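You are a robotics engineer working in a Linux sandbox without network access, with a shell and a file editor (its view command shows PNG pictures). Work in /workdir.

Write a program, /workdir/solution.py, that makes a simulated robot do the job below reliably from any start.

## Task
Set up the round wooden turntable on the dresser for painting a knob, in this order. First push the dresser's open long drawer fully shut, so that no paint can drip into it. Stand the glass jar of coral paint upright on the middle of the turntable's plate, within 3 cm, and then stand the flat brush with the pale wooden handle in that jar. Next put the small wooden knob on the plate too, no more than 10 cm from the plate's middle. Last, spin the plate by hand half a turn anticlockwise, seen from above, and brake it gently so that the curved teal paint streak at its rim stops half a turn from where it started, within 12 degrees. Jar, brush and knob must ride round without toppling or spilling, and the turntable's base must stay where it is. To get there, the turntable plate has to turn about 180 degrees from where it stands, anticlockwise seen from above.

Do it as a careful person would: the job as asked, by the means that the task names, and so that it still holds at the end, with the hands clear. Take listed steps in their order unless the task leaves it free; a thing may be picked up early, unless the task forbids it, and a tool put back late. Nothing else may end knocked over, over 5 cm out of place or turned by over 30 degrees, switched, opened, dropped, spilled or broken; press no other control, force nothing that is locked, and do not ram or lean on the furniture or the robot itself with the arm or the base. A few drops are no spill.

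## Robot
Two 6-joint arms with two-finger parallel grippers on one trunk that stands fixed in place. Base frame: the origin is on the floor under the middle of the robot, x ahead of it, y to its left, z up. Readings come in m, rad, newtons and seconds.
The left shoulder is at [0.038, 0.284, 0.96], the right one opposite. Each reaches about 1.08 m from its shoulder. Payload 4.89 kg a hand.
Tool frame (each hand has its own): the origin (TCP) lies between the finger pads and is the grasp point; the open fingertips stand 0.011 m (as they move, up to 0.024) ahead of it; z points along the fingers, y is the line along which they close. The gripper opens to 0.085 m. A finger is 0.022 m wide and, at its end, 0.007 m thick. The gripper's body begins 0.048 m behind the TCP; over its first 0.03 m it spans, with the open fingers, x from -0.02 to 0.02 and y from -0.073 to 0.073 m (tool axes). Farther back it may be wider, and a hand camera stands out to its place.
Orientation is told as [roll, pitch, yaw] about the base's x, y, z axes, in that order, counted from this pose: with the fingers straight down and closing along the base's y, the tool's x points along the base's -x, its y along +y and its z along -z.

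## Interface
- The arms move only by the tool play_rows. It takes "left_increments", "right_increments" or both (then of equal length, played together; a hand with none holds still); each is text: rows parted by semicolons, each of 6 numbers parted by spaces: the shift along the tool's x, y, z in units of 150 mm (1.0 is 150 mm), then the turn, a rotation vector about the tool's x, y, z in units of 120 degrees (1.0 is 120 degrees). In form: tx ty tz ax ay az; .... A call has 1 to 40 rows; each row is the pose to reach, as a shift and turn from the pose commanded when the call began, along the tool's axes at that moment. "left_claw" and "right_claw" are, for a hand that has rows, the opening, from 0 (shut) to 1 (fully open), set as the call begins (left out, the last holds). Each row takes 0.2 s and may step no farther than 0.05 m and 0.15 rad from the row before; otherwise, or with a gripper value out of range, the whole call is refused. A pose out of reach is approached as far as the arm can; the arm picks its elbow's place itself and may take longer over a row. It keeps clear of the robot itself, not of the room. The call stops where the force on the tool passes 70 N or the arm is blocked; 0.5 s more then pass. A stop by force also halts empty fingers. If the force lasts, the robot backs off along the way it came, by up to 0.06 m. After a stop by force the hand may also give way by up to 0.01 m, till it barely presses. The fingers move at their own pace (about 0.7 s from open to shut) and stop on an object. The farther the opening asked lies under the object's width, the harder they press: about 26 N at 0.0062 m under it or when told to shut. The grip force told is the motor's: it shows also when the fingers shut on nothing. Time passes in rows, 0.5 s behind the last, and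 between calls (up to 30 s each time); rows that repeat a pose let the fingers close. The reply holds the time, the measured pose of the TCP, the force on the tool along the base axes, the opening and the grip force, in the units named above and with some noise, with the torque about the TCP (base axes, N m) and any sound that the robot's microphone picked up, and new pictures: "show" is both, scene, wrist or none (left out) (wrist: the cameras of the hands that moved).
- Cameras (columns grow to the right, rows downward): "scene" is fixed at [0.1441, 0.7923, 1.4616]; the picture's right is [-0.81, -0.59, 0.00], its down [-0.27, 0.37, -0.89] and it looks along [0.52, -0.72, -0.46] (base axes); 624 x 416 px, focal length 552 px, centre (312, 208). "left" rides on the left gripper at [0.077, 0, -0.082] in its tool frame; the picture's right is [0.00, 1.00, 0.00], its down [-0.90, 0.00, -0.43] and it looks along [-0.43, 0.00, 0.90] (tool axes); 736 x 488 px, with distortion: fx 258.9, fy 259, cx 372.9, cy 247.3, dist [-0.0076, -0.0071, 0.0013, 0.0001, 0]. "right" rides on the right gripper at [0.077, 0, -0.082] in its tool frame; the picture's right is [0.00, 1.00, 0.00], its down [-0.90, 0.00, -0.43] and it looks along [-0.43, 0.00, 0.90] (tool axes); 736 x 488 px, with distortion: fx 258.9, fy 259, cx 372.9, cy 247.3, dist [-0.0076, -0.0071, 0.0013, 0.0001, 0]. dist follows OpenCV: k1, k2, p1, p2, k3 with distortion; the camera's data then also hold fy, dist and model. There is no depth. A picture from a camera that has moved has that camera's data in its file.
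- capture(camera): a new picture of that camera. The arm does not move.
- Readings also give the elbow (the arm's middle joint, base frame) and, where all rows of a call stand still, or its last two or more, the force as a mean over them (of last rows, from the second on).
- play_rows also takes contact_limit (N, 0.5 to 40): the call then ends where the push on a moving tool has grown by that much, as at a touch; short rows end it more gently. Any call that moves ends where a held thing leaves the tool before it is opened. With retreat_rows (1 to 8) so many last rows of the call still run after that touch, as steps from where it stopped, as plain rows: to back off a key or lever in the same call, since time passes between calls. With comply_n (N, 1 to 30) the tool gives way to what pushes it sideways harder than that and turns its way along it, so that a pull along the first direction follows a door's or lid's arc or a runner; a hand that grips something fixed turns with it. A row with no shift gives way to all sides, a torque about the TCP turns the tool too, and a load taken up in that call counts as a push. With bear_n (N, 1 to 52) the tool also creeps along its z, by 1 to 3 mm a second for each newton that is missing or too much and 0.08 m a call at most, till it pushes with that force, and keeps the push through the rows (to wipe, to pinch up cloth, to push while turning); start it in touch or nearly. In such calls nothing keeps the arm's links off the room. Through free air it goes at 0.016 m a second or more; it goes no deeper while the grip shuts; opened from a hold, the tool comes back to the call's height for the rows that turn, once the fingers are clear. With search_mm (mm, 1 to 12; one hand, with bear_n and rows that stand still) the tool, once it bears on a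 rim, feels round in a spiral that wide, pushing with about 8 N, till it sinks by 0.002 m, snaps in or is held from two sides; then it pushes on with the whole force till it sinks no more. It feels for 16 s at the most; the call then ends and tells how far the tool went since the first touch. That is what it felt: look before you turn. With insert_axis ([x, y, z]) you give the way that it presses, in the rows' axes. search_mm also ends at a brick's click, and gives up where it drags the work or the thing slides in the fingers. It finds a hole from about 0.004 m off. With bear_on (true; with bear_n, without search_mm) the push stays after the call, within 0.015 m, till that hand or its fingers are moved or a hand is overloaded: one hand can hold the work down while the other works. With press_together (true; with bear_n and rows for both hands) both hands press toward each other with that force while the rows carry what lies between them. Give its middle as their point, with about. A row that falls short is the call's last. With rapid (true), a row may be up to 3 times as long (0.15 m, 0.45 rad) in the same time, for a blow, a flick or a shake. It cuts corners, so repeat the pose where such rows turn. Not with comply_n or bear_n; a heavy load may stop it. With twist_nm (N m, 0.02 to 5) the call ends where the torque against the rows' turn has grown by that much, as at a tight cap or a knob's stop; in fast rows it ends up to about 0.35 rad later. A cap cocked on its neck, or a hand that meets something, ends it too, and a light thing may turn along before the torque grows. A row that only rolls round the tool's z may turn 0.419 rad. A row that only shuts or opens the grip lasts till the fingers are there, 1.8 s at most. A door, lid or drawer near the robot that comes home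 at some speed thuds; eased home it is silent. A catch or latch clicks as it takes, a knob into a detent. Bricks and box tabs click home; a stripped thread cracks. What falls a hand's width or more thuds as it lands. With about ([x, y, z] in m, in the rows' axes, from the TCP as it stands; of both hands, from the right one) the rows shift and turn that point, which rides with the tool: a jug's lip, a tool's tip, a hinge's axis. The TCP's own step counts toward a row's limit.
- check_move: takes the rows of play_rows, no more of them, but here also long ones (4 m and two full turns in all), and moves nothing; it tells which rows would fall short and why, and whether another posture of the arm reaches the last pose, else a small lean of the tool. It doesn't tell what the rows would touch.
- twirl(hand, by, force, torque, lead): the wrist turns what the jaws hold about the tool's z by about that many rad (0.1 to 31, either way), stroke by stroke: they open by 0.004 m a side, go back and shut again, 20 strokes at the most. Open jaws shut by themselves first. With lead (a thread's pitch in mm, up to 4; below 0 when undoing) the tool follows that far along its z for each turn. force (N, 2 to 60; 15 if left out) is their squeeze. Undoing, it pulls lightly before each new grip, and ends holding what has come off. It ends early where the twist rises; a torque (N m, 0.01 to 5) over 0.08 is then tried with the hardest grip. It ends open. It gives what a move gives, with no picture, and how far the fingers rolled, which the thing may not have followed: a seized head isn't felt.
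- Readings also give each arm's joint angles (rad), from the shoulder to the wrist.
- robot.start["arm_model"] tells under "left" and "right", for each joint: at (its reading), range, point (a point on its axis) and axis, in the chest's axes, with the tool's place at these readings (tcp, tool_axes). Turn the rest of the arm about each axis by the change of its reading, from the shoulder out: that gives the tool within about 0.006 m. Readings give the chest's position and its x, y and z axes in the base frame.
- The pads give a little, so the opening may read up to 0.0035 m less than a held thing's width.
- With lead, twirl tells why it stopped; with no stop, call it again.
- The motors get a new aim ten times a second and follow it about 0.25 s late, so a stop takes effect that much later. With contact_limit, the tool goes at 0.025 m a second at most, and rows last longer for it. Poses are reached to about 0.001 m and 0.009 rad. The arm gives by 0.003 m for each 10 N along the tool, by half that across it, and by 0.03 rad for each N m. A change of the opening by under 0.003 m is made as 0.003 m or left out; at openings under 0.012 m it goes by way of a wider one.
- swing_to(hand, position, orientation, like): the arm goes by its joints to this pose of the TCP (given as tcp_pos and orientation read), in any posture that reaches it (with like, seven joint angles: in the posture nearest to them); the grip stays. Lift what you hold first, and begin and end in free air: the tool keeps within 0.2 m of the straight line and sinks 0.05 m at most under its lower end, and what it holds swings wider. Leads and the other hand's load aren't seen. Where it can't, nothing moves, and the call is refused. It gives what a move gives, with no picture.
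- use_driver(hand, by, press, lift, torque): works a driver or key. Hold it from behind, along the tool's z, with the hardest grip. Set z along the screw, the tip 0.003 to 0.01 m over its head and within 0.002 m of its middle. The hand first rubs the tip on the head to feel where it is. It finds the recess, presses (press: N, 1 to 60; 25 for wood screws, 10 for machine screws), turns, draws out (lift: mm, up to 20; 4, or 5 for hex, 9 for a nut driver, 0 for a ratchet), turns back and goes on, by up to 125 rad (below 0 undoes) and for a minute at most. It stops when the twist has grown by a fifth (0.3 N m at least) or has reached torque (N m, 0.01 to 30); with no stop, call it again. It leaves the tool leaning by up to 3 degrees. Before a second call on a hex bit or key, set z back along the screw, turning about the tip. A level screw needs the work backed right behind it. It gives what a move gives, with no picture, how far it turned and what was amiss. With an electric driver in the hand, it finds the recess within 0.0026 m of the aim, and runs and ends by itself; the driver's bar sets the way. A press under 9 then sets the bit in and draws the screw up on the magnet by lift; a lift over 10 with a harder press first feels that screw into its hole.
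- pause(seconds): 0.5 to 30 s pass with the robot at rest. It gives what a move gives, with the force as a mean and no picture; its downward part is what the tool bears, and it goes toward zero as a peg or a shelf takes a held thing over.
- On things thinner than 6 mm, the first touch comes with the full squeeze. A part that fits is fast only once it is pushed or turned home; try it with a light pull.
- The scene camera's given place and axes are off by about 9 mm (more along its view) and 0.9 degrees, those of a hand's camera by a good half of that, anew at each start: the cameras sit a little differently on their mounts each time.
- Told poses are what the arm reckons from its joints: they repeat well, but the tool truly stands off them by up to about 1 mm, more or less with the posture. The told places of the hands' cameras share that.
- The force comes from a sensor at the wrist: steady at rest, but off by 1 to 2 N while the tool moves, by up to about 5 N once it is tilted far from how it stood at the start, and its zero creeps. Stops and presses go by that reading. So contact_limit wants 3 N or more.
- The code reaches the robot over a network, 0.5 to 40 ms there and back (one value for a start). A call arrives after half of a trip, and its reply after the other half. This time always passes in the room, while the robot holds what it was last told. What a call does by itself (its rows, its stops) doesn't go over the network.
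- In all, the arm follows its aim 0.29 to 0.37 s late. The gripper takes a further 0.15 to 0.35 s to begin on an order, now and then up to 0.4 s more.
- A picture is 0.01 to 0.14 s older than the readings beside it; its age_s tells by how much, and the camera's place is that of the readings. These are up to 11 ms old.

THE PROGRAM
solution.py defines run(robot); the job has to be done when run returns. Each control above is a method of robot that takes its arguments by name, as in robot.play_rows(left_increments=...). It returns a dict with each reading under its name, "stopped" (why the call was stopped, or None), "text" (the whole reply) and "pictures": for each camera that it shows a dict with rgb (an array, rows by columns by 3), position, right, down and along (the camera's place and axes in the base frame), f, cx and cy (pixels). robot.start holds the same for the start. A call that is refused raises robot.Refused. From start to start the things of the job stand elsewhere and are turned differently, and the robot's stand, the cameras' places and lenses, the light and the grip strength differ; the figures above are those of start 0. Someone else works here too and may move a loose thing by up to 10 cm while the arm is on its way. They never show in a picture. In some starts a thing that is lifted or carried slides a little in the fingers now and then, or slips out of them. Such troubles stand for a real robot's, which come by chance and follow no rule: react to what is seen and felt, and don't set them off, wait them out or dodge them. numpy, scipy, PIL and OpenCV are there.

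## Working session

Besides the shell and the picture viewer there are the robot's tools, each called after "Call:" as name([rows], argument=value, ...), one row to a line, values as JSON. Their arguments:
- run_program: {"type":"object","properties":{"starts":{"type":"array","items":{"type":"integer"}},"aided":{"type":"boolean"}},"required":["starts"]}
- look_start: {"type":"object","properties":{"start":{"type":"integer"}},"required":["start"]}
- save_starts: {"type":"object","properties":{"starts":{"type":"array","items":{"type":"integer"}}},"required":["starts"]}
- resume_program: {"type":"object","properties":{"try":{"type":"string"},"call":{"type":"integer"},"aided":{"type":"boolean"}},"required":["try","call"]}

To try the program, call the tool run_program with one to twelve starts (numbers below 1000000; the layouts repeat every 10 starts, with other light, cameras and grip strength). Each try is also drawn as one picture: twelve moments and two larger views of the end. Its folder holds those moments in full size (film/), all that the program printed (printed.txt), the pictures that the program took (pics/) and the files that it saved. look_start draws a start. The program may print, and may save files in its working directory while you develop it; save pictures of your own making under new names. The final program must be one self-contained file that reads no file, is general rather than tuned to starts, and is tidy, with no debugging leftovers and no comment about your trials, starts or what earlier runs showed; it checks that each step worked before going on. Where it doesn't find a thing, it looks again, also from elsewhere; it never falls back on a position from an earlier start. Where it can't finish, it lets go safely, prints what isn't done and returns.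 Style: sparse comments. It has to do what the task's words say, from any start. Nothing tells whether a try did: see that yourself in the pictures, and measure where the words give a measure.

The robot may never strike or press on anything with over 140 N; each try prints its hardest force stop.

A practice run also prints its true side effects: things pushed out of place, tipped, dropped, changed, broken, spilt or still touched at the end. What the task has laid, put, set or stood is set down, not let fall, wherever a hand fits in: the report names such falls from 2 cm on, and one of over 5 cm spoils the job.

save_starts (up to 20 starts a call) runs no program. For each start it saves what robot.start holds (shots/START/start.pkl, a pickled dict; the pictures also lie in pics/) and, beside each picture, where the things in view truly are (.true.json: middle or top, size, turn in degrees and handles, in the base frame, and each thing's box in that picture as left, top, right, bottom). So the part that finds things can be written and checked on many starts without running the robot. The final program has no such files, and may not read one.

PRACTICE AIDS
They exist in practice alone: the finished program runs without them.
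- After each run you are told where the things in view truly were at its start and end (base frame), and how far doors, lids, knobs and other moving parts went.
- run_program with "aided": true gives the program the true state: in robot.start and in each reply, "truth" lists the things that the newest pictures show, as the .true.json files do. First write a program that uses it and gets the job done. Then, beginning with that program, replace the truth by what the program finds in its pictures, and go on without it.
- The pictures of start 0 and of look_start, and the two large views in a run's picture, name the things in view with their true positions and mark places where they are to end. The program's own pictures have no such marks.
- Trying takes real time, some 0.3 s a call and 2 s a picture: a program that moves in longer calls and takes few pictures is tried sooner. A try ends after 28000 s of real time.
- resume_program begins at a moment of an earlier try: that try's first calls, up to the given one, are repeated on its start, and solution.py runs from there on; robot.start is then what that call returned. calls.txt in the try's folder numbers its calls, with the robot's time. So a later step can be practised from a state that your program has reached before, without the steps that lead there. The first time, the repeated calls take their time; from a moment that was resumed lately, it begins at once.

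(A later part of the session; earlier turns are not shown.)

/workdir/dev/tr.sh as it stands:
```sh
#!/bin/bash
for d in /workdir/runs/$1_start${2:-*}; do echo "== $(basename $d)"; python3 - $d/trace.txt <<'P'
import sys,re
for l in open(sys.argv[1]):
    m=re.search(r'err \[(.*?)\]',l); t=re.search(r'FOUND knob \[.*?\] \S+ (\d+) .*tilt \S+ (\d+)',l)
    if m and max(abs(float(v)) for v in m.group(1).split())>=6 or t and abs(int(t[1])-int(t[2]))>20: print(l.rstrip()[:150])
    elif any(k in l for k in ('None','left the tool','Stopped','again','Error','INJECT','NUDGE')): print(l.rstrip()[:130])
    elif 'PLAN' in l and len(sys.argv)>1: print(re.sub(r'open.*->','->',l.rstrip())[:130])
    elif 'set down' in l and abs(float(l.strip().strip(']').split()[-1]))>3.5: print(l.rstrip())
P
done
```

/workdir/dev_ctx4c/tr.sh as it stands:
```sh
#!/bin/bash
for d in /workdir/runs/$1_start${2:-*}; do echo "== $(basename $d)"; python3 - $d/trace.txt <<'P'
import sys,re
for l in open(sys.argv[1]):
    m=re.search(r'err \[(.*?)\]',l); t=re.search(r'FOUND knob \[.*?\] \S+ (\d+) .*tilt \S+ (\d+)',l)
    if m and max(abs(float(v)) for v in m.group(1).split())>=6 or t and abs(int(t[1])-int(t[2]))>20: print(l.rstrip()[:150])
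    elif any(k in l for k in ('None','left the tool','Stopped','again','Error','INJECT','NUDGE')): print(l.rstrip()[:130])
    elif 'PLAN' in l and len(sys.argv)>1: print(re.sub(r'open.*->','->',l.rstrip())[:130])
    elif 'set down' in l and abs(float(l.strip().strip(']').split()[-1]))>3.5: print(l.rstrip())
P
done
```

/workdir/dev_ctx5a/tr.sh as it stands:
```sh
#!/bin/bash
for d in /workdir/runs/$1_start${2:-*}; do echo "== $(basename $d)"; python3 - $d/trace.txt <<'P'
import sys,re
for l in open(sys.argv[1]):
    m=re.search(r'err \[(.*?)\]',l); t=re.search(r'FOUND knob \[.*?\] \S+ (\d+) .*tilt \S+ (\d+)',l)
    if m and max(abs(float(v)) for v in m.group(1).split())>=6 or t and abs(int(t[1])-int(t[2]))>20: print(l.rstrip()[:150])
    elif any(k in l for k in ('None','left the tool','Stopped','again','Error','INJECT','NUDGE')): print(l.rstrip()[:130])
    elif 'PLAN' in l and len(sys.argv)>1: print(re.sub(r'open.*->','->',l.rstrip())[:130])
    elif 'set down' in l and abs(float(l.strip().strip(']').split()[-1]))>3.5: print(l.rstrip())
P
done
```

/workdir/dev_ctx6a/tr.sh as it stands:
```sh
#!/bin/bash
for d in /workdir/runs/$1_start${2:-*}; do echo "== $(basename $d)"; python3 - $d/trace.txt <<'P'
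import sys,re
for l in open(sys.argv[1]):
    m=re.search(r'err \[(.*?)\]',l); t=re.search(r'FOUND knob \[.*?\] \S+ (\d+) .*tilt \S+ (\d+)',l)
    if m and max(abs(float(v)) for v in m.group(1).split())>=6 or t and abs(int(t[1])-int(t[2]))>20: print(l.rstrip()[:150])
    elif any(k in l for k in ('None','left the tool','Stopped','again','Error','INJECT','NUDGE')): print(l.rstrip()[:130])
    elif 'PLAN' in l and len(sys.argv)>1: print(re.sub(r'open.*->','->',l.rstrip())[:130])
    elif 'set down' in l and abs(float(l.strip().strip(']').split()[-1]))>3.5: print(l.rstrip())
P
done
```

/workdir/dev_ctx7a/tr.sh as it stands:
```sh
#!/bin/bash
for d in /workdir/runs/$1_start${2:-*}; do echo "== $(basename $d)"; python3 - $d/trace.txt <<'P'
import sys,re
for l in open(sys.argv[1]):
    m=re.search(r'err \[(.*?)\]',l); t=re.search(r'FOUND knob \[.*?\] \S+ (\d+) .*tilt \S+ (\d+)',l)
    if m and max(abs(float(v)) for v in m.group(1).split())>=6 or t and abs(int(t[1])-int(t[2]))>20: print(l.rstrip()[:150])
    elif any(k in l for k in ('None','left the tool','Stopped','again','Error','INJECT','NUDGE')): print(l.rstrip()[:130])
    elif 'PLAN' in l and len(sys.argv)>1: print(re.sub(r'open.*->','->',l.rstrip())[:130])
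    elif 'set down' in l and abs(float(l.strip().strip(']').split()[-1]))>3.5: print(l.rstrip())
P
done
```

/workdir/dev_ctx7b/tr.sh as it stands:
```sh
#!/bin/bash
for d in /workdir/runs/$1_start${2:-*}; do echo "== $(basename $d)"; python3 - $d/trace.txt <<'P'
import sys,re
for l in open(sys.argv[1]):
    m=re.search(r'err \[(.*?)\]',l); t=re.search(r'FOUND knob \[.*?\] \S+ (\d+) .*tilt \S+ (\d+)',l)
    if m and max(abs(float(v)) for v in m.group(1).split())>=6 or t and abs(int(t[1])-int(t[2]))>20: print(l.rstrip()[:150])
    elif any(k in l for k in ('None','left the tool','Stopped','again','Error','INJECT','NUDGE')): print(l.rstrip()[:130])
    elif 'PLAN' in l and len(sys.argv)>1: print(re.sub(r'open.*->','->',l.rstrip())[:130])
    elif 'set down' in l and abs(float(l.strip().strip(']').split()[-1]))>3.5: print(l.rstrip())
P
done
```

Call:
run_program(starts=[400,401,402,403,404,405,406,407,408,409])

```text
start 400: the program ran to its end; ended at 238 s after 126 calls; force stops 0; side effects: none; picture: runs/032_start400/film.png
truly, at the start (base frame, m): middle dresser drawer middle [0.688, 0.0, 0.544], slid to 0.1 (shut 0.0, open 0.3); mixing jar middle [1.026, 0.295, 0.948], turned 147.0 degrees; turntable top [0.71, 0.0, 0.941], turned -90.0 degrees; flat brush middle [0.971, -0.151, 0.913], turned -36.0 degrees; wooden knob middle [0.769, 0.457, 0.92], turned -159.0 degrees; turntable plate middle [0.71, 0.0, 0.933], turned to -0.0 degrees (shut 0.0, open 360.0)
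truly, at the end (base frame, m): middle dresser drawer middle [0.788, 0.0, 0.544], slid to -0.0 (shut 0.0, open 0.3); mixing jar middle [0.712, -0.001, 0.984], turned -66.0 degrees; turntable top [0.71, 0.0, 0.941], turned 89.0 degrees; flat brush middle [0.678, -0.014, 1.035], turned 23.0 degrees; wooden knob middle [0.685, -0.071, 0.956], turned -91.0 degrees; turntable plate middle [0.71, 0.0, 0.933], turned to 179.0 degrees (shut 0.0, open 360.0)
truly, parts that move: middle dresser drawer slides from 0 (shut) to 300 (open) mm: 100 at the start, -0 to 100 on the way, -0 at the end; turntable plate turns from 0 (shut) to 360 (open) degrees: -0 at the start, -0 to 179.4 on the way, 179 at the end; right top drawer pull turns from 0 (shut) to 100 (open) degrees: 0 at the start, 0 to 0 on the way, 0 at the end; left top drawer pull turns from 0 (shut) to 100 (open) degrees: 0 at the start, 0 to 0 on the way, 0 at the end; left top dresser drawer slides from 0 (shut) to 300 (open) mm: 0 at the start, 0 to 0 on the way, 0 at the end; right top dresser drawer slides from 0 (shut) to 300 (open) mm: 0 at the start, 0 to 0 on the way, 0 at the end; right middle drawer pull turns from 0 (shut) to 100 (open) degrees: 0 at the start, 0 to 0 on the way, 0 at the end; left middle drawer pull turns from 0 (shut) to 100 (open) degrees: 0 at the start, 0 to 0 on the way, 0 at the end

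start 401: the program ran to its end; ended at 275 s after 139 calls; force stops 0; side effects: none; picture: runs/032_start401/film.png
truly, at the start (base frame, m): middle dresser drawer middle [0.688, -0.05, 0.544], slid to 0.1 (shut 0.0, open 0.3); mixing jar middle [0.947, 0.307, 0.948], turned 175.0 degrees; turntable top [0.71, -0.05, 0.941], turned -90.0 degrees; flat brush middle [0.902, -0.049, 0.913], turned -71.0 degrees; wooden knob middle [0.887, 0.108, 0.92], turned -32.0 degrees; turntable plate middle [0.71, -0.05, 0.933], turned to -0.0 degrees (shut 0.0, open 360.0)
truly, at the end (base frame, m): middle dresser drawer middle [0.788, -0.05, 0.544], slid to -0.0 (shut 0.0, open 0.3); mixing jar middle [0.71, -0.05, 0.984], turned -35.0 degrees; turntable top [0.71, -0.05, 0.941], turned 90.0 degrees; flat brush middle [0.674, -0.044, 1.034], turned -10.0 degrees; wooden knob middle [0.687, -0.125, 0.956], turned 59.0 degrees; turntable plate middle [0.71, -0.05, 0.933], turned to 180.2 degrees (shut 0.0, open 360.0)
truly, parts that move: middle dresser drawer slides from 0 (shut) to 300 (open) mm: 100 at the start, -0 to 100 on the way, -0 at the end; turntable plate turns from 0 (shut) to 360 (open) degrees: -0 at the start, -0.3 to 180.6 on the way, 180.2 at the end; left top drawer pull turns from 0 (shut) to 100 (open) degrees: 0 at the start, 0 to 0 on the way, 0 at the end; right top drawer pull turns from 0 (shut) to 100 (open) degrees: 0 at the start, 0 to 0 on the way, 0 at the end; left top dresser drawer slides from 0 (shut) to 300 (open) mm: 0 at the start, 0 to 0 on the way, 0 at the end; right top dresser drawer slides from 0 (shut) to 300 (open) mm: 0 at the start, 0 to 0 on the way, 0 at the end; left middle drawer pull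 turns from 0 (shut) to 100 (open) degrees: 0 at the start, 0 to 0.1 on the way, 0 at the end; right middle drawer pull turns from 0 (shut) to 100 (open) degrees: 0 at the start, 0 to 0.1 on the way, 0 at the end

start 402: the program ran to its end; ended at 242 s after 126 calls; force stops 0; side effects: none; picture: runs/032_start402/film.png
truly, at the start (base frame, m): middle dresser drawer middle [0.738, 0.0, 0.544], slid to 0.1 (shut 0.0, open 0.3); mixing jar middle [0.871, 0.457, 0.948], turned -95.0 degrees; turntable top [0.76, 0.0, 0.941], turned -90.0 degrees; flat brush middle [0.87, -0.179, 0.913], turned -16.0 degrees; wooden knob middle [0.684, 0.327, 0.92], turned -23.0 degrees; turntable plate middle [0.76, 0.0, 0.933], turned to -0.0 degrees (shut 0.0, open 360.0)
truly, at the end (base frame, m): middle dresser drawer middle [0.838, 0.0, 0.544], slid to -0.0 (shut 0.0, open 0.3); mixing jar middle [0.759, -0.002, 0.984], turned 52.0 degrees; turntable top [0.76, 0.0, 0.941], turned 91.0 degrees; flat brush middle [0.73, -0.023, 1.034], turned 35.0 degrees; wooden knob middle [0.762, -0.08, 0.956], turned 89.0 degrees; turntable plate middle [0.76, 0.0, 0.933], turned to 180.7 degrees (shut 0.0, open 360.0)
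truly, parts that move: middle dresser drawer slides from 0 (shut) to 300 (open) mm: 100 at the start, -0 to 100 on the way, -0 at the end; turntable plate turns from 0 (shut) to 360 (open) degrees: -0 at the start, -0.1 to 180.7 on the way, 180.7 at the end; right top drawer pull turns from 0 (shut) to 100 (open) degrees: 0 at the start, 0 to 0 on the way, 0 at the end; left top drawer pull turns from 0 (shut) to 100 (open) degrees: 0 at the start, 0 to 0 on the way, 0 at the end; left top dresser drawer slides from 0 (shut) to 300 (open) mm: 0 at the start, 0 to 0 on the way, 0 at the end; right top dresser drawer slides from 0 (shut) to 300 (open) mm: 0 at the start, 0 to 0 on the way, 0 at the end; left middle drawer pull turns from 0 (shut) to 100 (open) degrees: 0 at the start, 0 to 0.1 on the way, 0 at the end; right middle drawer pull turns from 0 (shut) to 100 (open) degrees: 0 at the start, 0 to 0.1 on the way, 0 at the end

start 403: the program ran to its end; ended at 238 s after 125 calls; force stops 0; side effects: none; picture: runs/032_start403/film.png
truly, at the start (base frame, m): middle dresser drawer middle [0.738, 0.0, 0.544], slid to 0.1 (shut 0.0, open 0.3); mixing jar middle [0.833, 0.479, 0.948], turned 74.0 degrees; turntable top [0.76, 0.0, 0.941], turned -90.0 degrees; flat brush middle [0.812, -0.23, 0.913], turned 0.0 degrees; wooden knob middle [0.755, 0.226, 0.92], turned 65.0 degrees; turntable plate middle [0.76, 0.0, 0.933], turned to -0.0 degrees (shut 0.0, open 360.0)
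truly, at the end (base frame, m): middle dresser drawer middle [0.838, 0.0, 0.544], slid to -0.0 (shut 0.0, open 0.3); mixing jar middle [0.758, 0.001, 0.984], turned -138.0 degrees; turntable top [0.76, 0.0, 0.941], turned 91.0 degrees; flat brush middle [0.728, -0.022, 1.035], turned 35.0 degrees; wooden knob middle [0.761, -0.078, 0.956], turned -174.0 degrees; turntable plate middle [0.76, 0.0, 0.933], turned to 181.5 degrees (shut 0.0, open 360.0)
truly, parts that move: middle dresser drawer slides from 0 (shut) to 300 (open) mm: 100 at the start, -0 to 100 on the way, -0 at the end; turntable plate turns from 0 (shut) to 360 (open) degrees: -0 at the start, -0.2 to 181.6 on the way, 181.5 at the end; left top drawer pull turns from 0 (shut) to 100 (open) degrees: 0 at the start, 0 to 0 on the way, 0 at the end; right top drawer pull turns from 0 (shut) to 100 (open) degrees: 0 at the start, 0 to 0 on the way, 0 at the end; left top dresser drawer slides from 0 (shut) to 300 (open) mm: 0 at the start, 0 to 0 on the way, 0 at the end; right top dresser drawer slides from 0 (shut) to 300 (open) mm: 0 at the start, 0 to 0 on the way, 0 at the end; left middle drawer pull turns from 0 (shut) to 100 (open) degrees: 0 at the start, 0 to 0.2 on the way, 0.1 at the end; right middle drawer pull turns from 0 (shut) to 100 (open) degrees: 0 at the start, 0 to 0.2 on the way, 0.1 at the end

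start 404: the program ran to its end; ended at 240 s after 129 calls; force stops 0; side effects: none; picture: runs/032_start404/film.png
truly, at the start (base frame, m): middle dresser drawer middle [0.688, 0.05, 0.544], slid to 0.1 (shut 0.0, open 0.3); mixing jar middle [0.674, 0.35, 0.948], turned 131.0 degrees; turntable top [0.71, 0.05, 0.941], turned -90.0 degrees; flat brush middle [0.713, -0.146, 0.913], turned 0.0 degrees; wooden knob middle [0.745, 0.509, 0.92], turned -63.0 degrees; turntable plate middle [0.71, 0.05, 0.933], turned to -0.0 degrees (shut 0.0, open 360.0)
truly, at the end (base frame, m): middle dresser drawer middle [0.788, 0.05, 0.544], slid to -0.0 (shut 0.0, open 0.3); mixing jar middle [0.71, 0.049, 0.984], turned -77.0 degrees; turntable top [0.71, 0.05, 0.941], turned 88.0 degrees; flat brush middle [0.68, 0.07, 1.035], turned -37.0 degrees; wooden knob middle [0.684, -0.024, 0.956], turned 4.0 degrees; turntable plate middle [0.71, 0.05, 0.933], turned to 178.4 degrees (shut 0.0, open 360.0)
truly, parts that move: middle dresser drawer slides from 0 (shut) to 300 (open) mm: 100 at the start, -0 to 100 on the way, -0 at the end; turntable plate turns from 0 (shut) to 360 (open) degrees: -0 at the start, -0 to 178.8 on the way, 178.4 at the end; right top drawer pull turns from 0 (shut) to 100 (open) degrees: 0 at the start, 0 to 0 on the way, 0 at the end; left top drawer pull turns from 0 (shut) to 100 (open) degrees: 0 at the start, 0 to 0 on the way, 0 at the end; right top dresser drawer slides from 0 (shut) to 300 (open) mm: 0 at the start, 0 to 0 on the way, 0 at the end; left top dresser drawer slides from 0 (shut) to 300 (open) mm: 0 at the start, 0 to 0 on the way, 0 at the end; left middle drawer pull turns from 0 (shut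) to 100 (open) degrees: 0 at the start, 0 to 0 on the way, 0 at the end; right middle drawer pull turns from 0 (shut) to 100 (open) degrees: 0 at the start, 0 to 0 on the way, 0 at the end

start 405: the program ran to its end; ended at 273 s after 143 calls; force stops 0; side effects: none; picture: runs/032_start405/film.png
truly, at the start (base frame, m): middle dresser drawer middle [0.738, 0.0, 0.544], slid to 0.1 (shut 0.0, open 0.3); mixing jar middle [1.046, 0.356, 0.948], turned 51.0 degrees; turntable top [0.76, 0.0, 0.941], turned -90.0 degrees; flat brush middle [0.998, -0.147, 0.913], turned 163.0 degrees; wooden knob middle [0.764, 0.272, 0.92], turned 82.0 degrees; turntable plate middle [0.76, 0.0, 0.933], turned to -0.0 degrees (shut 0.0, open 360.0)
truly, at the end (base frame, m): middle dresser drawer middle [0.838, 0.0, 0.544], slid to -0.0 (shut 0.0, open 0.3); mixing jar middle [0.76, -0.002, 0.984], turned -159.0 degrees; turntable top [0.76, 0.0, 0.941], turned 91.0 degrees; flat brush middle [0.726, 0.013, 1.034], turned -23.0 degrees; wooden knob middle [0.735, -0.075, 0.956], turned 169.0 degrees; turntable plate middle [0.76, 0.0, 0.933], turned to 181.2 degrees (shut 0.0, open 360.0)
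truly, parts that move: middle dresser drawer slides from 0 (shut) to 300 (open) mm: 100 at the start, -0 to 100 on the way, -0 at the end; turntable plate turns from 0 (shut) to 360 (open) degrees: -0 at the start, -0 to 181.2 on the way, 181.2 at the end; left top drawer pull turns from 0 (shut) to 100 (open) degrees: 0 at the start, 0 to 0 on the way, 0 at the end; right top drawer pull turns from 0 (shut) to 100 (open) degrees: 0 at the start, 0 to 0 on the way, 0 at the end; left top dresser drawer slides from 0 (shut) to 300 (open) mm: 0 at the start, 0 to 0 on the way, 0 at the end; right top dresser drawer slides from 0 (shut) to 300 (open) mm: 0 at the start, 0 to 0 on the way, 0 at the end; left middle drawer pull turns from 0 (shut) to 100 (open) degrees: 0 at the start, 0 to 0.1 on the way, 0 at the end; right middle drawer pull turns from 0 (shut) to 100 (open) degrees: 0 at the start, 0 to 0.1 on the way, 0 at the end

start 406: the program ran to its end; ended at 309 s after 159 calls; force stops 0; side effects: none; picture: runs/032_start406/film.png
truly, at the start (base frame, m): middle dresser drawer middle [0.638, 0.0, 0.544], slid to 0.1 (shut 0.0, open 0.3); mixing jar middle [0.803, 0.405, 0.948], turned 0.0 degrees; turntable top [0.66, 0.0, 0.941], turned -90.0 degrees; flat brush middle [0.836, -0.059, 0.913], turned -99.0 degrees; wooden knob middle [0.783, 0.316, 0.92], turned 74.0 degrees; turntable plate middle [0.66, 0.0, 0.933], turned to -0.0 degrees (shut 0.0, open 360.0)
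truly, at the end (base frame, m): middle dresser drawer middle [0.738, 0.0, 0.544], slid to -0.0 (shut 0.0, open 0.3); mixing jar middle [0.66, 0.0, 0.984], turned 144.0 degrees; turntable top [0.66, 0.0, 0.941], turned 90.0 degrees; flat brush middle [0.632, -0.023, 1.034], turned 39.0 degrees; wooden knob middle [0.636, -0.077, 0.956], turned 71.0 degrees; turntable plate middle [0.66, 0.0, 0.933], turned to 180.0 degrees (shut 0.0, open 360.0)
truly, parts that move: middle dresser drawer slides from 0 (shut) to 300 (open) mm: 100 at the start, -0 to 100 on the way, -0 at the end; turntable plate turns from 0 (shut) to 360 (open) degrees: -0 at the start, -0 to 180 on the way, 180 at the end; left top drawer pull turns from 0 (shut) to 100 (open) degrees: 0 at the start, 0 to 0 on the way, 0 at the end; right top drawer pull turns from 0 (shut) to 100 (open) degrees: 0 at the start, 0 to 0 on the way, 0 at the end; right top dresser drawer slides from 0 (shut) to 300 (open) mm: 0 at the start, 0 to 0 on the way, 0 at the end; left top dresser drawer slides from 0 (shut) to 300 (open) mm: 0 at the start, 0 to 0 on the way, 0 at the end; left middle drawer pull turns from 0 (shut) to 100 (open) degrees: 0 at the start, 0 to 0 on the way, 0 at the end; right middle drawer pull turns from 0 (shut) to 100 (open) degrees: 0 at the start, 0 to 0 on the way, 0 at the end
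Trying again: the knob slipped out of the fingers.

start 407: the program ran to its end; ended at 229 s after 123 calls; force stops 0; side effects: none; picture: runs/032_start407/film.png
truly, at the start (base frame, m): middle dresser drawer middle [0.638, 0.0, 0.544], slid to 0.1 (shut 0.0, open 0.3); mixing jar middle [0.973, 0.345, 0.948], turned 10.0 degrees; turntable top [0.66, 0.0, 0.941], turned -90.0 degrees; flat brush middle [0.825, -0.138, 0.913], turned 94.0 degrees; wooden knob middle [0.895, 0.436, 0.92], turned -37.0 degrees; turntable plate middle [0.66, 0.0, 0.933], turned to -0.0 degrees (shut 0.0, open 360.0)
truly, at the end (base frame, m): middle dresser drawer middle [0.738, 0.0, 0.544], slid to -0.0 (shut 0.0, open 0.3); mixing jar middle [0.657, -0.001, 0.984], turned 158.0 degrees; turntable top [0.66, 0.0, 0.941], turned 91.0 degrees; flat brush middle [0.62, -0.006, 1.034], turned 8.0 degrees; wooden knob middle [0.634, -0.077, 0.956], turned 32.0 degrees; turntable plate middle [0.66, 0.0, 0.933], turned to 180.8 degrees (shut 0.0, open 360.0)
truly, parts that move: middle dresser drawer slides from 0 (shut) to 300 (open) mm: 100 at the start, -0 to 100 on the way, -0 at the end; turntable plate turns from 0 (shut) to 360 (open) degrees: -0 at the start, -0 to 180.9 on the way, 180.8 at the end; left top drawer pull turns from 0 (shut) to 100 (open) degrees: 0 at the start, 0 to 0 on the way, 0 at the end; right top drawer pull turns from 0 (shut) to 100 (open) degrees: 0 at the start, 0 to 0 on the way, 0 at the end; left top dresser drawer slides from 0 (shut) to 300 (open) mm: 0 at the start, 0 to 0 on the way, 0 at the end; right top dresser drawer slides from 0 (shut) to 300 (open) mm: 0 at the start, 0 to 0 on the way, 0 at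 the end; left middle drawer pull turns from 0 (shut) to 100 (open) degrees: 0 at the start, 0 to 0 on the way, 0 at the end; right middle drawer pull turns from 0 (shut) to 100 (open) degrees: 0 at the start, 0 to 0 on the way, 0 at the end

start 408: the program ran to its end; ended at 294 s after 163 calls; force stops 0; side effects: none; picture: runs/032_start408/film.png
truly, at the start (base frame, m): middle dresser drawer middle [0.638, 0.0, 0.544], slid to 0.1 (shut 0.0, open 0.3); mixing jar middle [0.705, 0.398, 0.948], turned 122.0 degrees; turntable top [0.66, 0.0, 0.941], turned -90.0 degrees; flat brush middle [0.721, -0.185, 0.913], turned 174.0 degrees; wooden knob middle [0.61, 0.43, 0.92], turned 19.0 degrees; turntable plate middle [0.66, 0.0, 0.933], turned to -0.0 degrees (shut 0.0, open 360.0)
truly, at the end (base frame, m): middle dresser drawer middle [0.738, 0.0, 0.544], slid to -0.0 (shut 0.0, open 0.3); mixing jar middle [0.656, 0.002, 0.984], turned -92.0 degrees; turntable top [0.66, 0.0, 0.941], turned 90.0 degrees; flat brush middle [0.619, -0.004, 1.034], turned 9.0 degrees; wooden knob middle [0.64, -0.075, 0.956], turned -177.0 degrees; turntable plate middle [0.66, 0.0, 0.933], turned to 179.8 degrees (shut 0.0, open 360.0)
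truly, parts that move: middle dresser drawer slides from 0 (shut) to 300 (open) mm: 100 at the start, -0 to 100 on the way, -0 at the end; turntable plate turns from 0 (shut) to 360 (open) degrees: -0 at the start, -0 to 179.9 on the way, 179.8 at the end; right top drawer pull turns from 0 (shut) to 100 (open) degrees: 0 at the start, 0 to 0 on the way, 0 at the end; left top drawer pull turns from 0 (shut) to 100 (open) degrees: 0 at the start, 0 to 0 on the way, 0 at the end; right top dresser drawer slides from 0 (shut) to 300 (open) mm: 0 at the start, 0 to 0 on the way, 0 at the end; left top dresser drawer slides from 0 (shut) to 300 (open) mm: 0 at the start, 0 to 0 on the way, 0 at the end; left middle drawer pull turns from 0 (shut) to 100 (open) degrees: 0 at the start, 0 to 0 on the way, 0 at the end; right middle drawer pull turns from 0 (shut) to 100 (open) degrees: 0 at the start, 0 to 0 on the way, 0 at the end
Trying again: the knob slipped out of the fingers.

start 409: the program ran to its end; ended at 185 s after 101 calls; force stops 1, the hardest at 88 N; side effects: none; picture: runs/032_start409/film.png
truly, at the start (base frame, m): middle dresser drawer middle [0.688, 0.0, 0.544], slid to 0.1 (shut 0.0, open 0.3); mixing jar middle [0.805, 0.236, 0.948], turned -132.0 degrees; turntable top [0.71, 0.0, 0.941], turned -90.0 degrees; flat brush middle [0.768, -0.227, 0.913], turned -9.0 degrees; wooden knob middle [0.643, 0.463, 0.92], turned 59.0 degrees; turntable plate middle [0.71, 0.0, 0.933], turned to -0.0 degrees (shut 0.0, open 360.0)
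truly, at the end (base frame, m): middle dresser drawer middle [0.788, 0.0, 0.544], slid to -0.0 (shut 0.0, open 0.3); mixing jar middle [0.715, -0.002, 0.984], turned -150.0 degrees; turntable top [0.71, 0.0, 0.941], turned -91.0 degrees; flat brush middle [0.743, -0.025, 1.034], turned 141.0 degrees; wooden knob middle [0.643, 0.462, 0.92], turned 59.0 degrees; turntable plate middle [0.71, 0.0, 0.933], turned to -0.5 degrees (shut 0.0, open 360.0)
truly, parts that move: middle dresser drawer slides from 0 (shut) to 300 (open) mm: 100 at the start, -0 to 100 on the way, -0 at the end; turntable plate turns from 0 (shut) to 360 (open) degrees: -0 at the start, -0.5 to -0 on the way, -0.5 at the end; left top drawer pull turns from 0 (shut) to 100 (open) degrees: 0 at the start, 0 to 0 on the way, 0 at the end; right top drawer pull turns from 0 (shut) to 100 (open) degrees: 0 at the start, 0 to 0 on the way, 0 at the end; left top dresser drawer slides from 0 (shut) to 300 (open) mm: 0 at the start, 0 to 0 on the way, 0 at the end; right top dresser drawer slides from 0 (shut) to 300 (open) mm: 0 at the start, 0 to 0 on the way, 0 at the end; right middle drawer pull turns from 0 (shut) to 100 (open) degrees: 0 at the start, 0 to 0 on the way, 0 at the end
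Trying again: the knob slipped out of the fingers.
Stopped: the left arm didn't get to its place (stopped in row 12 (left hand): the force on the tool passed its limit at 88 N (the readings are from after the stop) (hand on the other arm); the commanded pose is now the measured one). Not done: put the knob on the plate; spin the plate half a turn; see that jar, brush and knob still stand.
```

```bash
cd /workdir; for s in 406 408; do echo == $s; grep -an "PLAN knob" runs/032_start$s/trace.txt | head -1; awk '/PLAN knob/{f=1} f' runs/032_start$s/trace.txt | head -42 | cut -c1-170; done
```

```text
== 406
127:  PLAN knob left cost 2.66 grip 0.25 tilt 10 yaw 2 open 0.06 held [-0.001 -0.     0.028] -> tilt 10 yaw -70 [0.66  0.079 0.94 ] axis z 1.00 [2, 1, 2]
  PLAN knob left cost 2.66 grip 0.25 tilt 10 yaw 2 open 0.06 held [-0.001 -0.     0.028] -> tilt 10 yaw -70 [0.66  0.079 0.94 ] axis z 1.00 [2, 1, 2]
     . r 173.1 [ 0.4396 -0.3793  1.2987] [-0.3 -0.1  0.3] 0.0847  
     . l 175.5 [0.7444 0.3163 1.0506] [-0.2  0.   0.1] 0.06  
    pic 23 left ['fetch', 'pick', 'recheck']
   fit knob [0.6429 0.5964] [1. 1.] 0.991 [(0, 85)]
  FOUND knob [0.782 0.316 0.919] 0 0
     . l 177.3 [0.7818 0.3163 0.9766] [-0.4 -0.1  0.7] 0.06  
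    pic 24 left ['fetch', 'pick', 'recheck']
   fit knob [0.6266 0.479 ] [1. 1.] 0.988 [(0, 128)]
  FOUND knob [0.783 0.316 0.919] 0 0
     . l 178.6 [0.7829 0.3161 0.9767] [-0.5  0.1  0.8] 0.06  
     . l 181.7 [0.783  0.3163 0.9325] [-0.4 -0.1  0.5] 0.06  
     . l 183.4 [0.783  0.3163 0.9325] [-0.2 -0.4  0.6] 0.034  
     . l 187.6 [0.7165 0.1886 0.9438] [0.1 0.3 0.2] 0.0308 stopped in row 18 (left hand): the held thing left the tool; the commanded  
Trying again: the knob slipped out of the fingers.
     . l 188.6 [0.7165 0.1885 0.9439] [0.5 0.2 0.3] 0.0524  
     . l 190.1 [0.7163 0.1887 0.994 ] [-0.2  0.2 -0.1] 0.0528  
     . l 192.2 [0.5591 0.1205 1.1827] [0.6 0.7 0.5] 0.0851  
    pic 25 left ['tour', 'inspect', 'watch']
     . r 194.7 [ 0.5579 -0.1179  1.1819] [-0.1 -0.9  0.3] 0.0847  
    pic 26 right ['tour', 'inspect', 'watch']
   spot knob [0.7157 0.1926 0.9044] 0.785
   fit knob [0.4456 0.2513] [1. 1.] 0.974 [(72, 37), (72, 36), (0, 28), (180, 25), (72, 30)]
  FOUND knob [0.719 0.192 0.919] 54 72
     . l 197.2 [0.6715 0.2241 1.0291] [-0.1  0.2  0.4] 0.0851  
    pic 27 left ['search', 'examine_knob', 'watch']
     . l 199.9 [0.7368 0.2452 1.0293] [ 0.7  0.1 -0.6] 0.0851  
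    pic 28 left ['search', 'examine_knob', 'watch']
     . r 201.9 [0.6031 0.0853 1.1289] [-0.8 -0.4  0.5] 0.0847  
    pic 29 right ['search', 'examine_knob', 'watch']
   fit knob [0.5218 0.2153] [1. 1.] 0.986 [(72, 168), (72, 82), (72, 81), (72, 168), (72, 168)]
  FOUND knob [0.72  0.193 0.919] 57 72
  PLAN knob left cost 3.15 grip 0.50 tilt 20 yaw -123 open 0.06 held [-0.01   0.     0.029] -> tilt 52 yaw -99 [0.684 0.075 0.94 ] axis z 1.00 [1, 76]
     . r 208.3 [ 0.4393 -0.3807  1.2972] [-0.2  0.6  0.5] 0.0847  
     . l 209.4 [0.714  0.2228 1.0482] [ 0.6  0.4 -0.6] 0.0604  
    pic 30 left ['fetch', 'pick', 'recheck']
   fit knob [0.4861 0.5939] [1. 1.] 0.972 [(72, 78)]
  FOUND knob [0.72  0.193 0.919] 55 72
     . l 211.4 [0.7256 0.2021 0.9773] [ 0.7  0.1 -0.6] 0.0604  
    pic 31 left ['fetch', 'pick', 'recheck']
   fit knob [0.604  0.6366] [1. 1.] 0.991 [(72, 120)]
  FOUND knob [0.72  0.193 0.919] 52 72
== 408
104:  PLAN knob left cost 2.93 grip 0.03 tilt 1 yaw 11 open 0.06 held [-0.    -0.     0.026] -> tilt 1 yaw -70 [0.66  0.078 0.941] axis z 1.00 [2, 1, 2]
  PLAN knob left cost 2.93 grip 0.03 tilt 1 yaw 11 open 0.06 held [-0.    -0.     0.026] -> tilt 1 yaw -70 [0.66  0.078 0.941] axis z 1.00 [2, 1, 2]
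     . r 132.6 [ 0.439  -0.3788  1.2998] [-1.   0.9  0.7] 0.0851  
     . l 135.1 [0.5819 0.4312 1.0506] [-0.3 -0.1  0.1] 0.0605  
    pic 21 left ['fetch', 'pick', 'recheck']
   fit knob [0.6019 0.6695] [1. 1.] 0.994 [(0, 82)]
  FOUND knob [0.61  0.431 0.92 ] 0 0
     . l 137.0 [0.6106 0.4294 0.9759] [ 0.  -0.1  0.2] 0.0605  
    pic 22 left ['fetch', 'pick', 'recheck']
   fit knob [0.5786 0.6306] [1. 1.] 0.988 [(0, 124)]
  FOUND knob [0.61 0.43 0.92] 0 0
     . l 138.3 [0.6098 0.4291 0.976 ] [0.2 0.2 0.3] 0.0605  
     . l 141.4 [0.6102 0.4284 0.9312] [-0.2  0.   0.5] 0.0605  
     . l 142.7 [0.6102 0.4284 0.9313] [ 0.1 -0.2  0.3] 0.0337  
     . l 145.0 [0.6164 0.3854 0.9454] [-0.2 -0.4 -0.2] 0.0304 stopped in row 9 (left hand): the held thing left the tool; the commanded p 
Trying again: the knob slipped out of the fingers.
     . l 146.3 [0.6163 0.3864 0.9455] [0.1 0.  0.1] 0.0524  
     . l 147.8 [0.6167 0.3864 0.9954] [-0.2 -0.2 -0.3] 0.0524  
     . l 150.3 [0.562  0.1214 1.1841] [-0.4 -1.7  0.4] 0.0851  
    pic 23 left ['tour', 'inspect', 'watch']
     . r 153.0 [ 0.5592 -0.1187  1.1829] [-1.1  0.2  0.4] 0.0851  
    pic 24 right ['tour', 'inspect', 'watch']
   spot knob [0.6072 0.368  0.905 ] 0.309
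   fit knob [ 0.1891 -0.0113] [0.8324 0.9739] 1.011 [(72, 6), (0, -2), (72, -2), (72, -1), (72, -9)]
  FOUND knob [ 0.731 -0.019  0.955] 28 72
     . r 155.0 [ 0.6837 -0.1058  1.1063] [-1.   1.   0.4] 0.0851  
    pic 25 right ['search', 'examine_knob', 'watch']
     . l 157.0 [0.7366 0.0798 1.1081] [-0.5 -0.5  1.2] 0.0851  
    pic 26 left ['search', 'examine_knob', 'watch']
     . r 159.4 [ 0.7605 -0.0682  1.0645] [0.2 1.3 0.5] 0.0851  
    pic 27 right ['search', 'examine_knob', 'watch']
   fit knob [ 0.0046 -0.1655] [1. 1.] 0.955 [(72, -29), (72, -22), (72, -35), (72, -42), (72, -23)]
  FOUND knob None None
     . l 164.0 [0.6205 0.1995 1.1603] [ 0.4 -0.6  0. ] 0.0851  
    pic 28 left ['arrange', 'search', 'tour']
     . r 168.4 [ 0.6197 -0.1993  1.1591] [-0.1 -0.9 -0.5] 0.0851  
    pic 29 right ['arrange', 'search', 'tour']
   spot knob [0.6132 0.38   0.905 ] 0.868
   fit knob [ 0.3635 -0.0612] [1. 1.] 0.916 [(72, 30), (0, 33), (72, 26), (180, 28), (72, 31)]
  FOUND knob [0.613 0.378 0.92 ] 0 0
     . l 171.1 [0.5596 0.3965 1.0304] [-0.9 -2.2  1.3] 0.0851  
    pic 30 left ['search', 'examine_knob', 'watch']
     . r 174.3 [0.5616 0.2322 1.1274] [-0.9  0.2  0.3] 0.0851  
```

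```bash
cd /workdir; awk '/PLAN knob/{f=1} f' runs/032_start409/trace.txt | cut -c1-190; tail -16 runs/032_start409/calls.txt | cut -c1-200
```

```text
  PLAN knob left cost 3.09 grip 0.03 tilt 1 yaw 14 open 0.06 held [-0.    -0.     0.026] -> tilt 1 yaw -68 [0.709 0.077 0.941] axis z 1.00 [2, 1, 2]
     . r 139.2 [ 0.4401 -0.3804  1.2995] [-1.4 -0.4 -1.6] 0.085  
     . l 141.9 [0.6162 0.4647 1.0516] [ 0.  -0.5  0.5] 0.0601  
    pic 21 left ['fetch', 'pick', 'recheck']
   fit knob [0.5971 0.5806] [1. 1.] 0.993 [(0, 79)]
  FOUND knob [0.643 0.464 0.92 ] 0 0
     . l 143.9 [0.6425 0.4636 0.9763] [ 0.6 -0.2  0.3] 0.0601  
    pic 22 left ['fetch', 'pick', 'recheck']
   fit knob [0.574 0.564] [1. 1.] 0.981 [(0, 113)]
  FOUND knob [0.644 0.463 0.92 ] 0 0
     . l 145.1 [0.6432 0.4629 0.9766] [ 0.  -0.5  0.3] 0.0601  
     . l 148.2 [0.6434 0.4628 0.9319] [0.7 0.1 0.1] 0.0601  
     . l 149.9 [0.6434 0.4628 0.932 ] [0.6 0.3 0.2] 0.0324  
     . l 150.8 [0.6434 0.4628 0.9384] [ 0.5  0.3 -0.2] 0.0335 stopped in row 3 (left hand): the held thing left the tool; the commanded p 
Trying again: the knob slipped out of the fingers.
     . l 151.9 [0.6435 0.4627 0.9352] [ 0.8 -0.3  0.9] 0.0328 stopped in row 3 (left hand): the force on the tool changed by as much as w 
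     . l 153.4 [0.6435 0.4627 0.9352] [ 0.6 -0.2  0. ] 0.0542  
     . l 154.9 [0.6436 0.4628 0.9854] [0.1 0.1 0. ] 0.0542  
     . l 157.8 [0.6042 0.1155 1.1839] [-0.1  0.6 -0.3] 0.085  
    pic 23 left ['tour', 'inspect', 'watch']
     . r 160.3 [ 0.6043 -0.1177  1.1825] [-1.4  0.  -1.8] 0.085  
    pic 24 right ['tour', 'inspect', 'watch']
   spot knob [0.637  0.443  0.9052] 0.429
   fit knob [0.1869 0.2643] [0.7871 1.    ] 0.461 [(72, 9), (180, 7), (72, 13), (72, 12), (72, 12)]
  FOUND knob [0.632 0.443 0.919] -10 72
     . l 163.5 [0.5763 0.4559 1.0294] [ 0.  -0.5 -0.5] 0.085  
    pic 25 left ['search', 'examine_knob', 'watch']
     . r 166.4 [0.5823 0.2935 1.1256] [-1.4  0.8 -2.1] 0.085  
    pic 26 right ['search', 'examine_knob', 'watch']
     . l 169.2 [0.6298 0.4997 1.0295] [-0.3  0.2 -0.2] 0.085  
    pic 27 left ['search', 'examine_knob', 'watch']
   fit knob [-0.09    0.0027] [1. 1.] -0.465 [(72, -22), (72, -31), (72, -33), (72, -34), (72, -41)]
  FOUND knob None None
     . l 172.7 [0.6331 0.3237 1.1402] [-0.5  4.2 -0.7] 0.085 stopped in row 12 (left hand): the force on the tool passed its limit at 88 
     . l 174.3 [0.6345 0.3237 1.14  ] [ 0.1  2.9 -0.9] 0.0788  
Traceback (most recent call last):
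  File "solution.py", line 1885, in run
    steps[0][1]()
    ~~~~~~~~~~~^^
  File "solution.py", line 1880, in <lambda>
    ("put the knob on the plate", lambda: job.arrange("jar", "brush", "knob")),
                                          ~~~~~~~~~~~^^^^^^^^^^^^^^^^^^^^^^^^
  File "solution.py", line 1742, in arrange
    self.search(missing[0])
    ~~~~~~~~~~~^^^^^^^^^^^^
  File "solution.py", line 1475, in search
    for views in self.tour():
                 ~~~~~~~~~^^
  File "solution.py", line 1457, in tour
    views += [hand.look() for hand in self.hands if self.try_travel(hand, survey_pose(hand, *p))]
                                                    ~~~~~~~~~~~~~~~^^^^^^^^^^^^^^^^^^^^^^^^^^^^^
  File "solution.py", line 1403, in try_travel
    hand.move(*way, opening=opening)
    ~~~~~~~~~^^^^^^^^^^^^^^^^^^^^^^^
  File "solution.py", line 1035, in move
    self.settle(self.play(resample([self.aim, *path], step, 3.5 * step, ease), opening))
    ~~~~~~~~~~~^^^^^^^^^^^^^^^^^^^^^^^^^^^^^^^^^^^^^^^^^^^^^^^^^^^^^^^^^^^^^^^^^^^^^^^^^
  File "solution.py", line 1041, in settle
    raise Trouble(f"the {self.name} arm didn't get to its place ({stopped or 'out of reach'})")
<run_path>.Trouble: the left arm didn't get to its place (stopped in row 12 (left hand): the force on the tool passed its limit at 88 N (the readings are from after the stop) (hand on the ot
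Stopped: the left arm didn't get to its place (stopped in row 12 (left hand): the force on the tool passed its limit at 88 N (the readings are from after the stop) (hand on the other arm); t
     . r 179.2 [ 0.4102 -0.3997  1.2653] [-1.4  0.2 -2. ] 0.085  
     . r 180.3 [ 0.381  -0.4158  1.2291] [-1.9  0.3 -1.9] 0.085  
     . l 182.5 [0.4411 0.3746 1.3012] [ 0.   0.  -0.4] 0.0846  
     . r 183.7 [ 0.4105 -0.3998  1.2653] [-2.1  0.1 -2.1] 0.085  
     . r 184.9 [ 0.3811 -0.4161  1.2287] [-1.8  0.  -2.3] 0.085  
  cpu 20.917
86 157.8 s capture
87 160.3 s play_rows
88 160.3 s capture
89 163.5 s play_rows
90 163.5 s capture
91 166.4 s play_rows
92 166.4 s capture
93 169.2 s play_rows
94 169.2 s capture
95 172.7 s play_rows
96 174.3 s play_rows
97 179.2 s play_rows
98 180.3 s play_rows
99 182.5 s play_rows
100 183.7 s play_rows
101 184.9 s play_rows
```

View /workdir/runs/032_start409/film.png

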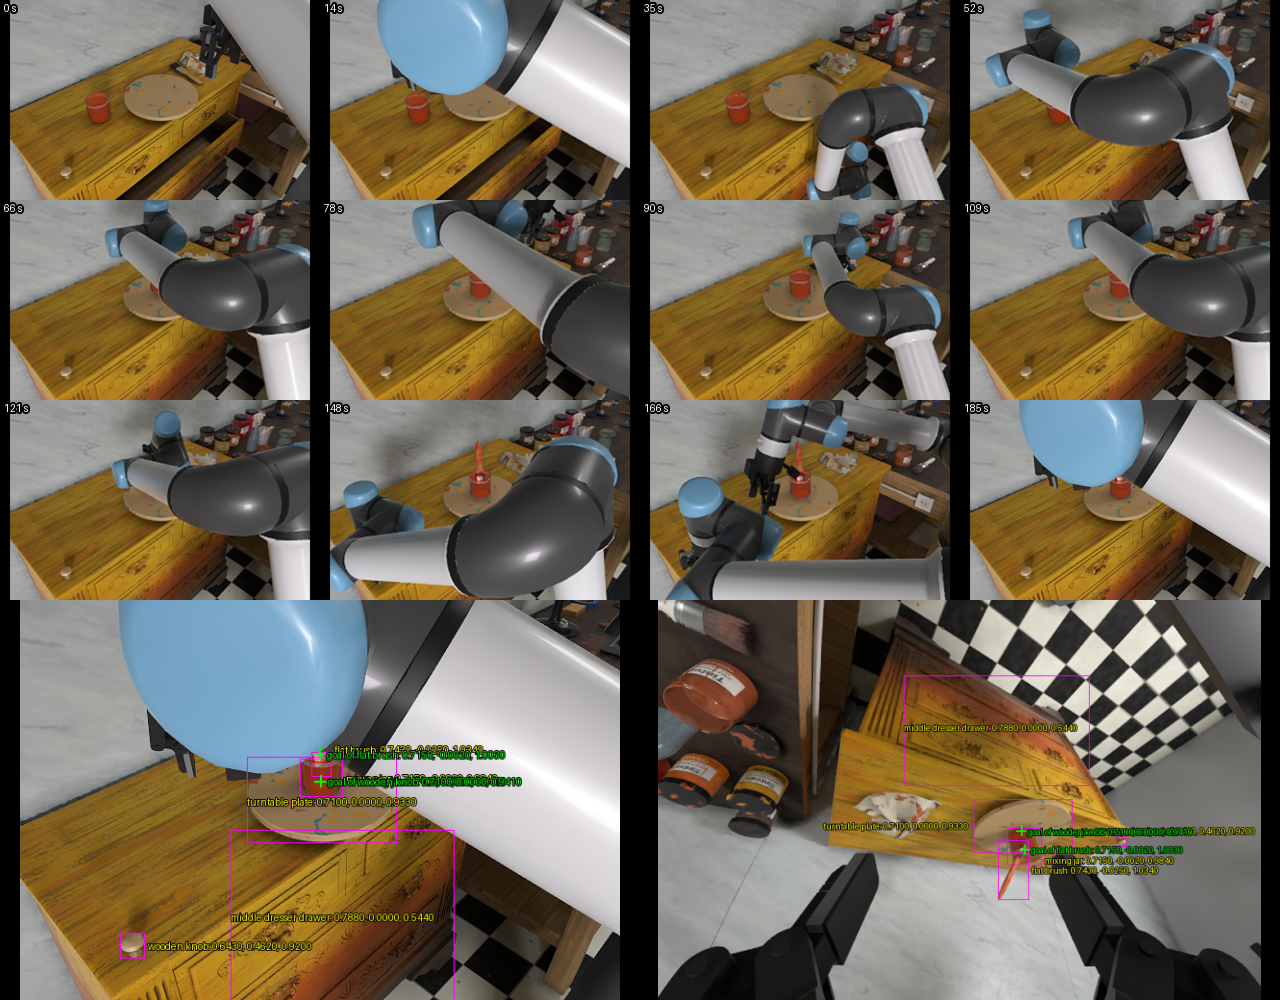

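```bash
cd /workdir; for s in 400 401 402 403 404 405 407; do echo == $s; awk '/PLAN knob/{f=1} f' runs/032_start$s/trace.txt | grep -a "^     \. l" | sed -n 5,11p | cut -c1-110; done; echo; awk '/PLAN knob/{f++} f>=2' runs/032_start406/trace.txt | grep -a "^     \. l\|set down\|FOUND" | sed -n 5,22p | cut -c1-130; bash dev/tr.sh 032 | grep -av PLAN
```

```text
== 400
     . l 156.0 [0.7681 0.4557 0.9318] [-0.5 -0.2  0.5] 0.0335  
     . l 163.0 [0.7446 0.2033 0.9441] [ 0.1 -0.4 -0.6] 0.0335  
     . l 164.5 [0.7445 0.2033 0.9883] [-0.9 -0.4 -0.4] 0.0335  
     . l 168.3 [0.7329 0.0734 0.9893] [ 0.4  0.2 -1. ] 0.0335  
     . l 169.1 [0.733  0.0732 0.9892] [ 0.   0.6 -0.9] 0.0335  
     . l 170.1 [0.7334 0.0732 0.9814] [ 0.7 -0.3 -0.2] 0.0335  
     . l 172.5 [0.7329 0.0733 0.9676] [ 0.  -0.8  0.5] 0.0335 stopped in row 9 (left hand): the force on the t
== 401
     . l 195.9 [0.8857 0.1086 0.9326] [-0.5 -0.8 -0.2] 0.0331  
     . l 198.2 [0.8587 0.0932 0.9449] [ 0.1 -0.4 -1.3] 0.0331  
     . l 199.7 [0.859  0.0934 0.9887] [-0.5 -0.6 -1.3] 0.0331  
     . l 206.6 [0.7336 0.0258 0.9888] [ 0.2 -0.6 -0.6] 0.0331  
     . l 207.5 [0.7337 0.0258 0.9887] [ 0.3 -0.6 -0.7] 0.0331  
     . l 208.6 [0.7336 0.0258 0.9803] [ 0.1 -0.7 -0.6] 0.0331  
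     . l 211.0 [0.7335 0.0258 0.9684] [-0.1 -0.8  0.5] 0.0331 stopped in row 9 (left hand): the force on the t
== 402
     . l 163.7 [0.6837 0.3268 0.9318] [0.5 0.3 0.6] 0.0336  
     . l 167.7 [0.7247 0.1927 0.9439] [ 0.3  0.5 -0.1] 0.0336  
     . l 169.2 [0.724  0.1935 0.9881] [ 0.5  0.  -0.5] 0.0336  
     . l 172.4 [0.7586 0.0794 0.9882] [ 0.2  0.6 -0.5] 0.0336  
     . l 173.2 [0.7586 0.0795 0.9882] [ 0.1  0.9 -0.5] 0.0336  
     . l 174.3 [0.7585 0.0794 0.9804] [ 0.6 -0.6  0.2] 0.0336  
     . l 176.8 [0.7591 0.0795 0.9677] [ 0.3 -0.2  0.5] 0.0336 stopped in row 10 (left hand): the force on the 
== 403
     . l 157.8 [0.7543 0.2271 0.933 ] [-0.1 -0.3  0.5] 0.034  
     . l 159.7 [0.7556 0.2004 0.945 ] [ 0.   0.1 -0.1] 0.034  
     . l 162.0 [0.7559 0.1995 0.9881] [ 0.4 -0.4 -0.3] 0.034  
     . l 166.9 [0.7607 0.0789 0.9884] [ 0.4 -0.5  0.1] 0.034  
     . l 167.7 [0.7607 0.0789 0.9885] [ 0.5 -0.5 -0.2] 0.034  
     . l 168.8 [0.7607 0.079  0.9808] [ 0.  -0.8  0.7] 0.034  
     . l 171.1 [0.7605 0.0789 0.9692] [ 0.2 -0.6  2.5] 0.034 stopped in row 9 (left hand): the force on the to
== 404
     . l 155.9 [0.7442 0.509  0.9314] [0.3 0.5 0.6] 0.0329  
     . l 162.9 [0.7373 0.2555 0.9433] [0.  0.5 0.3] 0.0329  
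     . l 164.3 [0.7372 0.2558 0.988 ] [-0.1 -0.4 -0.5] 0.0329  
     . l 168.2 [0.7336 0.1254 0.9874] [ 0.3  0.1 -0.2] 0.0329  
     . l 169.0 [0.7336 0.1256 0.9876] [ 0.2  0.4 -0.4] 0.0329  
     . l 170.1 [0.7337 0.1253 0.9795] [-0.4  0.2  0.3] 0.0329  
     . l 172.4 [0.7335 0.1254 0.9674] [-0.3  0.5  1.7] 0.0329 stopped in row 9 (left hand): the force on the t
== 405
     . l 189.6 [0.7645 0.2708 0.9298] [0.7 0.5 0.3] 0.0335  
     . l 193.5 [0.7717 0.2    0.9426] [ 0.1  0.8 -0.3] 0.0335  
     . l 195.1 [0.7716 0.2006 0.9867] [ 0.4  0.2 -0.6] 0.0335  
     . l 200.8 [0.7848 0.0741 0.9868] [ 0.3  0.4 -0.8] 0.0335  
     . l 201.7 [0.7848 0.0741 0.9868] [ 0.1  0.3 -0.7] 0.0335  
     . l 202.8 [0.7849 0.0743 0.9786] [ 0.2  0.  -0.3] 0.0335  
     . l 205.3 [0.7856 0.074  0.966 ] [0.5 0.1 0.8] 0.0335 stopped in row 10 (left hand): the force on the too
== 407
     . l 153.5 [0.8957 0.4373 0.9297] [0.1 0.3 0.7] 0.0335  
     . l 160.9 [0.7449 0.1778 0.9393] [0.4 1.  0.4] 0.0335  
     . l 162.3 [0.7435 0.1765 0.9872] [ 1.1 -0.4 -0.1] 0.0335  
     . l 165.5 [0.6842 0.0761 0.987 ] [ 0.5 -0.2  0.1] 0.0335  
     . l 166.3 [0.6843 0.0761 0.9872] [ 0.7  0.  -0.1] 0.0335  
     . l 167.3 [0.6841 0.076  0.9794] [0.3 0.1 0.7] 0.0335  
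     . l 169.8 [0.6844 0.0754 0.9658] [0.3 0.1 1.8] 0.0335 stopped in row 10 (left hand): the force on the too

     . l 213.0 [0.7256 0.2009 0.9775] [ 0.3  0.2 -0.6] 0.0604  
     . l 216.1 [0.7256 0.2013 0.9322] [ 0.4  0.2 -0.3] 0.0604  
     . l 217.3 [0.7256 0.2013 0.9322] [0.6 0.1 0.2] 0.0336  
     . l 218.8 [0.7256 0.2015 0.9776] [ 0.7  0.6 -1. ] 0.0336  
     . l 227.5 [0.6864 0.1673 1.057 ] [ 0.1  0.4 -0.8] 0.0336  
     . l 236.2 [0.6877 0.0943 0.9955] [ 0.6  0.7 -1.2] 0.0336  
     . l 240.2 [0.6851 0.0853 0.9895] [ 0.2  1.1 -1.1] 0.0336  
     . l 241.1 [0.6852 0.0853 0.9895] [ 0.3  1.1 -0.7] 0.0336  
     . l 242.2 [0.6853 0.0855 0.9818] [ 0.7  0.8 -1.2] 0.0336  
     . l 244.4 [0.6857 0.0852 0.9716] [ 1.2  0.5 -0.1] 0.0336 stopped in row 8 (left hand): the force on the tool changed by as mu
  set down knob [0.     0.     2.1235]
     . l 245.9 [0.6857 0.0853 0.9716] [ 1.   0.6 -1.1] 0.0604  
     . l 248.3 [0.6694 0.1436 1.0604] [ 0.7  0.7 -1.6] 0.0604  
     . l 252.7 [0.6429 0.1142 1.0654] [0.2 0.4 0. ] 0.0851  
     . l 259.7 [0.5879 0.0477 1.1071] [-0.2 -0.1  0.4] 0.0851  
  FOUND knob [0.683 0.077 0.955] 0 0
     . l 263.0 [0.5591 0.1211 1.183 ] [ 0.3  0.3 -0.3] 0.0851  
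  FOUND jar [ 0.659 -0.001  0.983] -34 0
== 032_start400
== 032_start401
== 032_start402
== 032_start403
== 032_start404
  FOUND brush None None
== 032_start405
  FOUND brush None None
== 032_start406
     . l 187.6 [0.7165 0.1886 0.9438] [0.1 0.3 0.2] 0.0308 stopped in row 18 (left hand): the held thing left the tool; the comman
Trying again: the knob slipped out of the fingers.
== 032_start407
== 032_start408
  set down jar [0.    0.    5.679]
     . l 145.0 [0.6164 0.3854 0.9454] [-0.2 -0.4 -0.2] 0.0304 stopped in row 9 (left hand): the held thing left the tool; the comm
Trying again: the knob slipped out of the fingers.
  FOUND knob None None
  FOUND knob None None
== 032_start409
  FOUND brush None None
  set down brush [ 0.     -0.      8.8395]
     . l 150.8 [0.6434 0.4628 0.9384] [ 0.5  0.3 -0.2] 0.0335 stopped in row 3 (left hand): the held thing left the tool; the comm
Trying again: the knob slipped out of the fingers.
  FOUND knob None None
Stopped: the left arm didn't get to its place (stopped in row 12 (left hand): the force on the tool passed its limit at 88 N (the 
```

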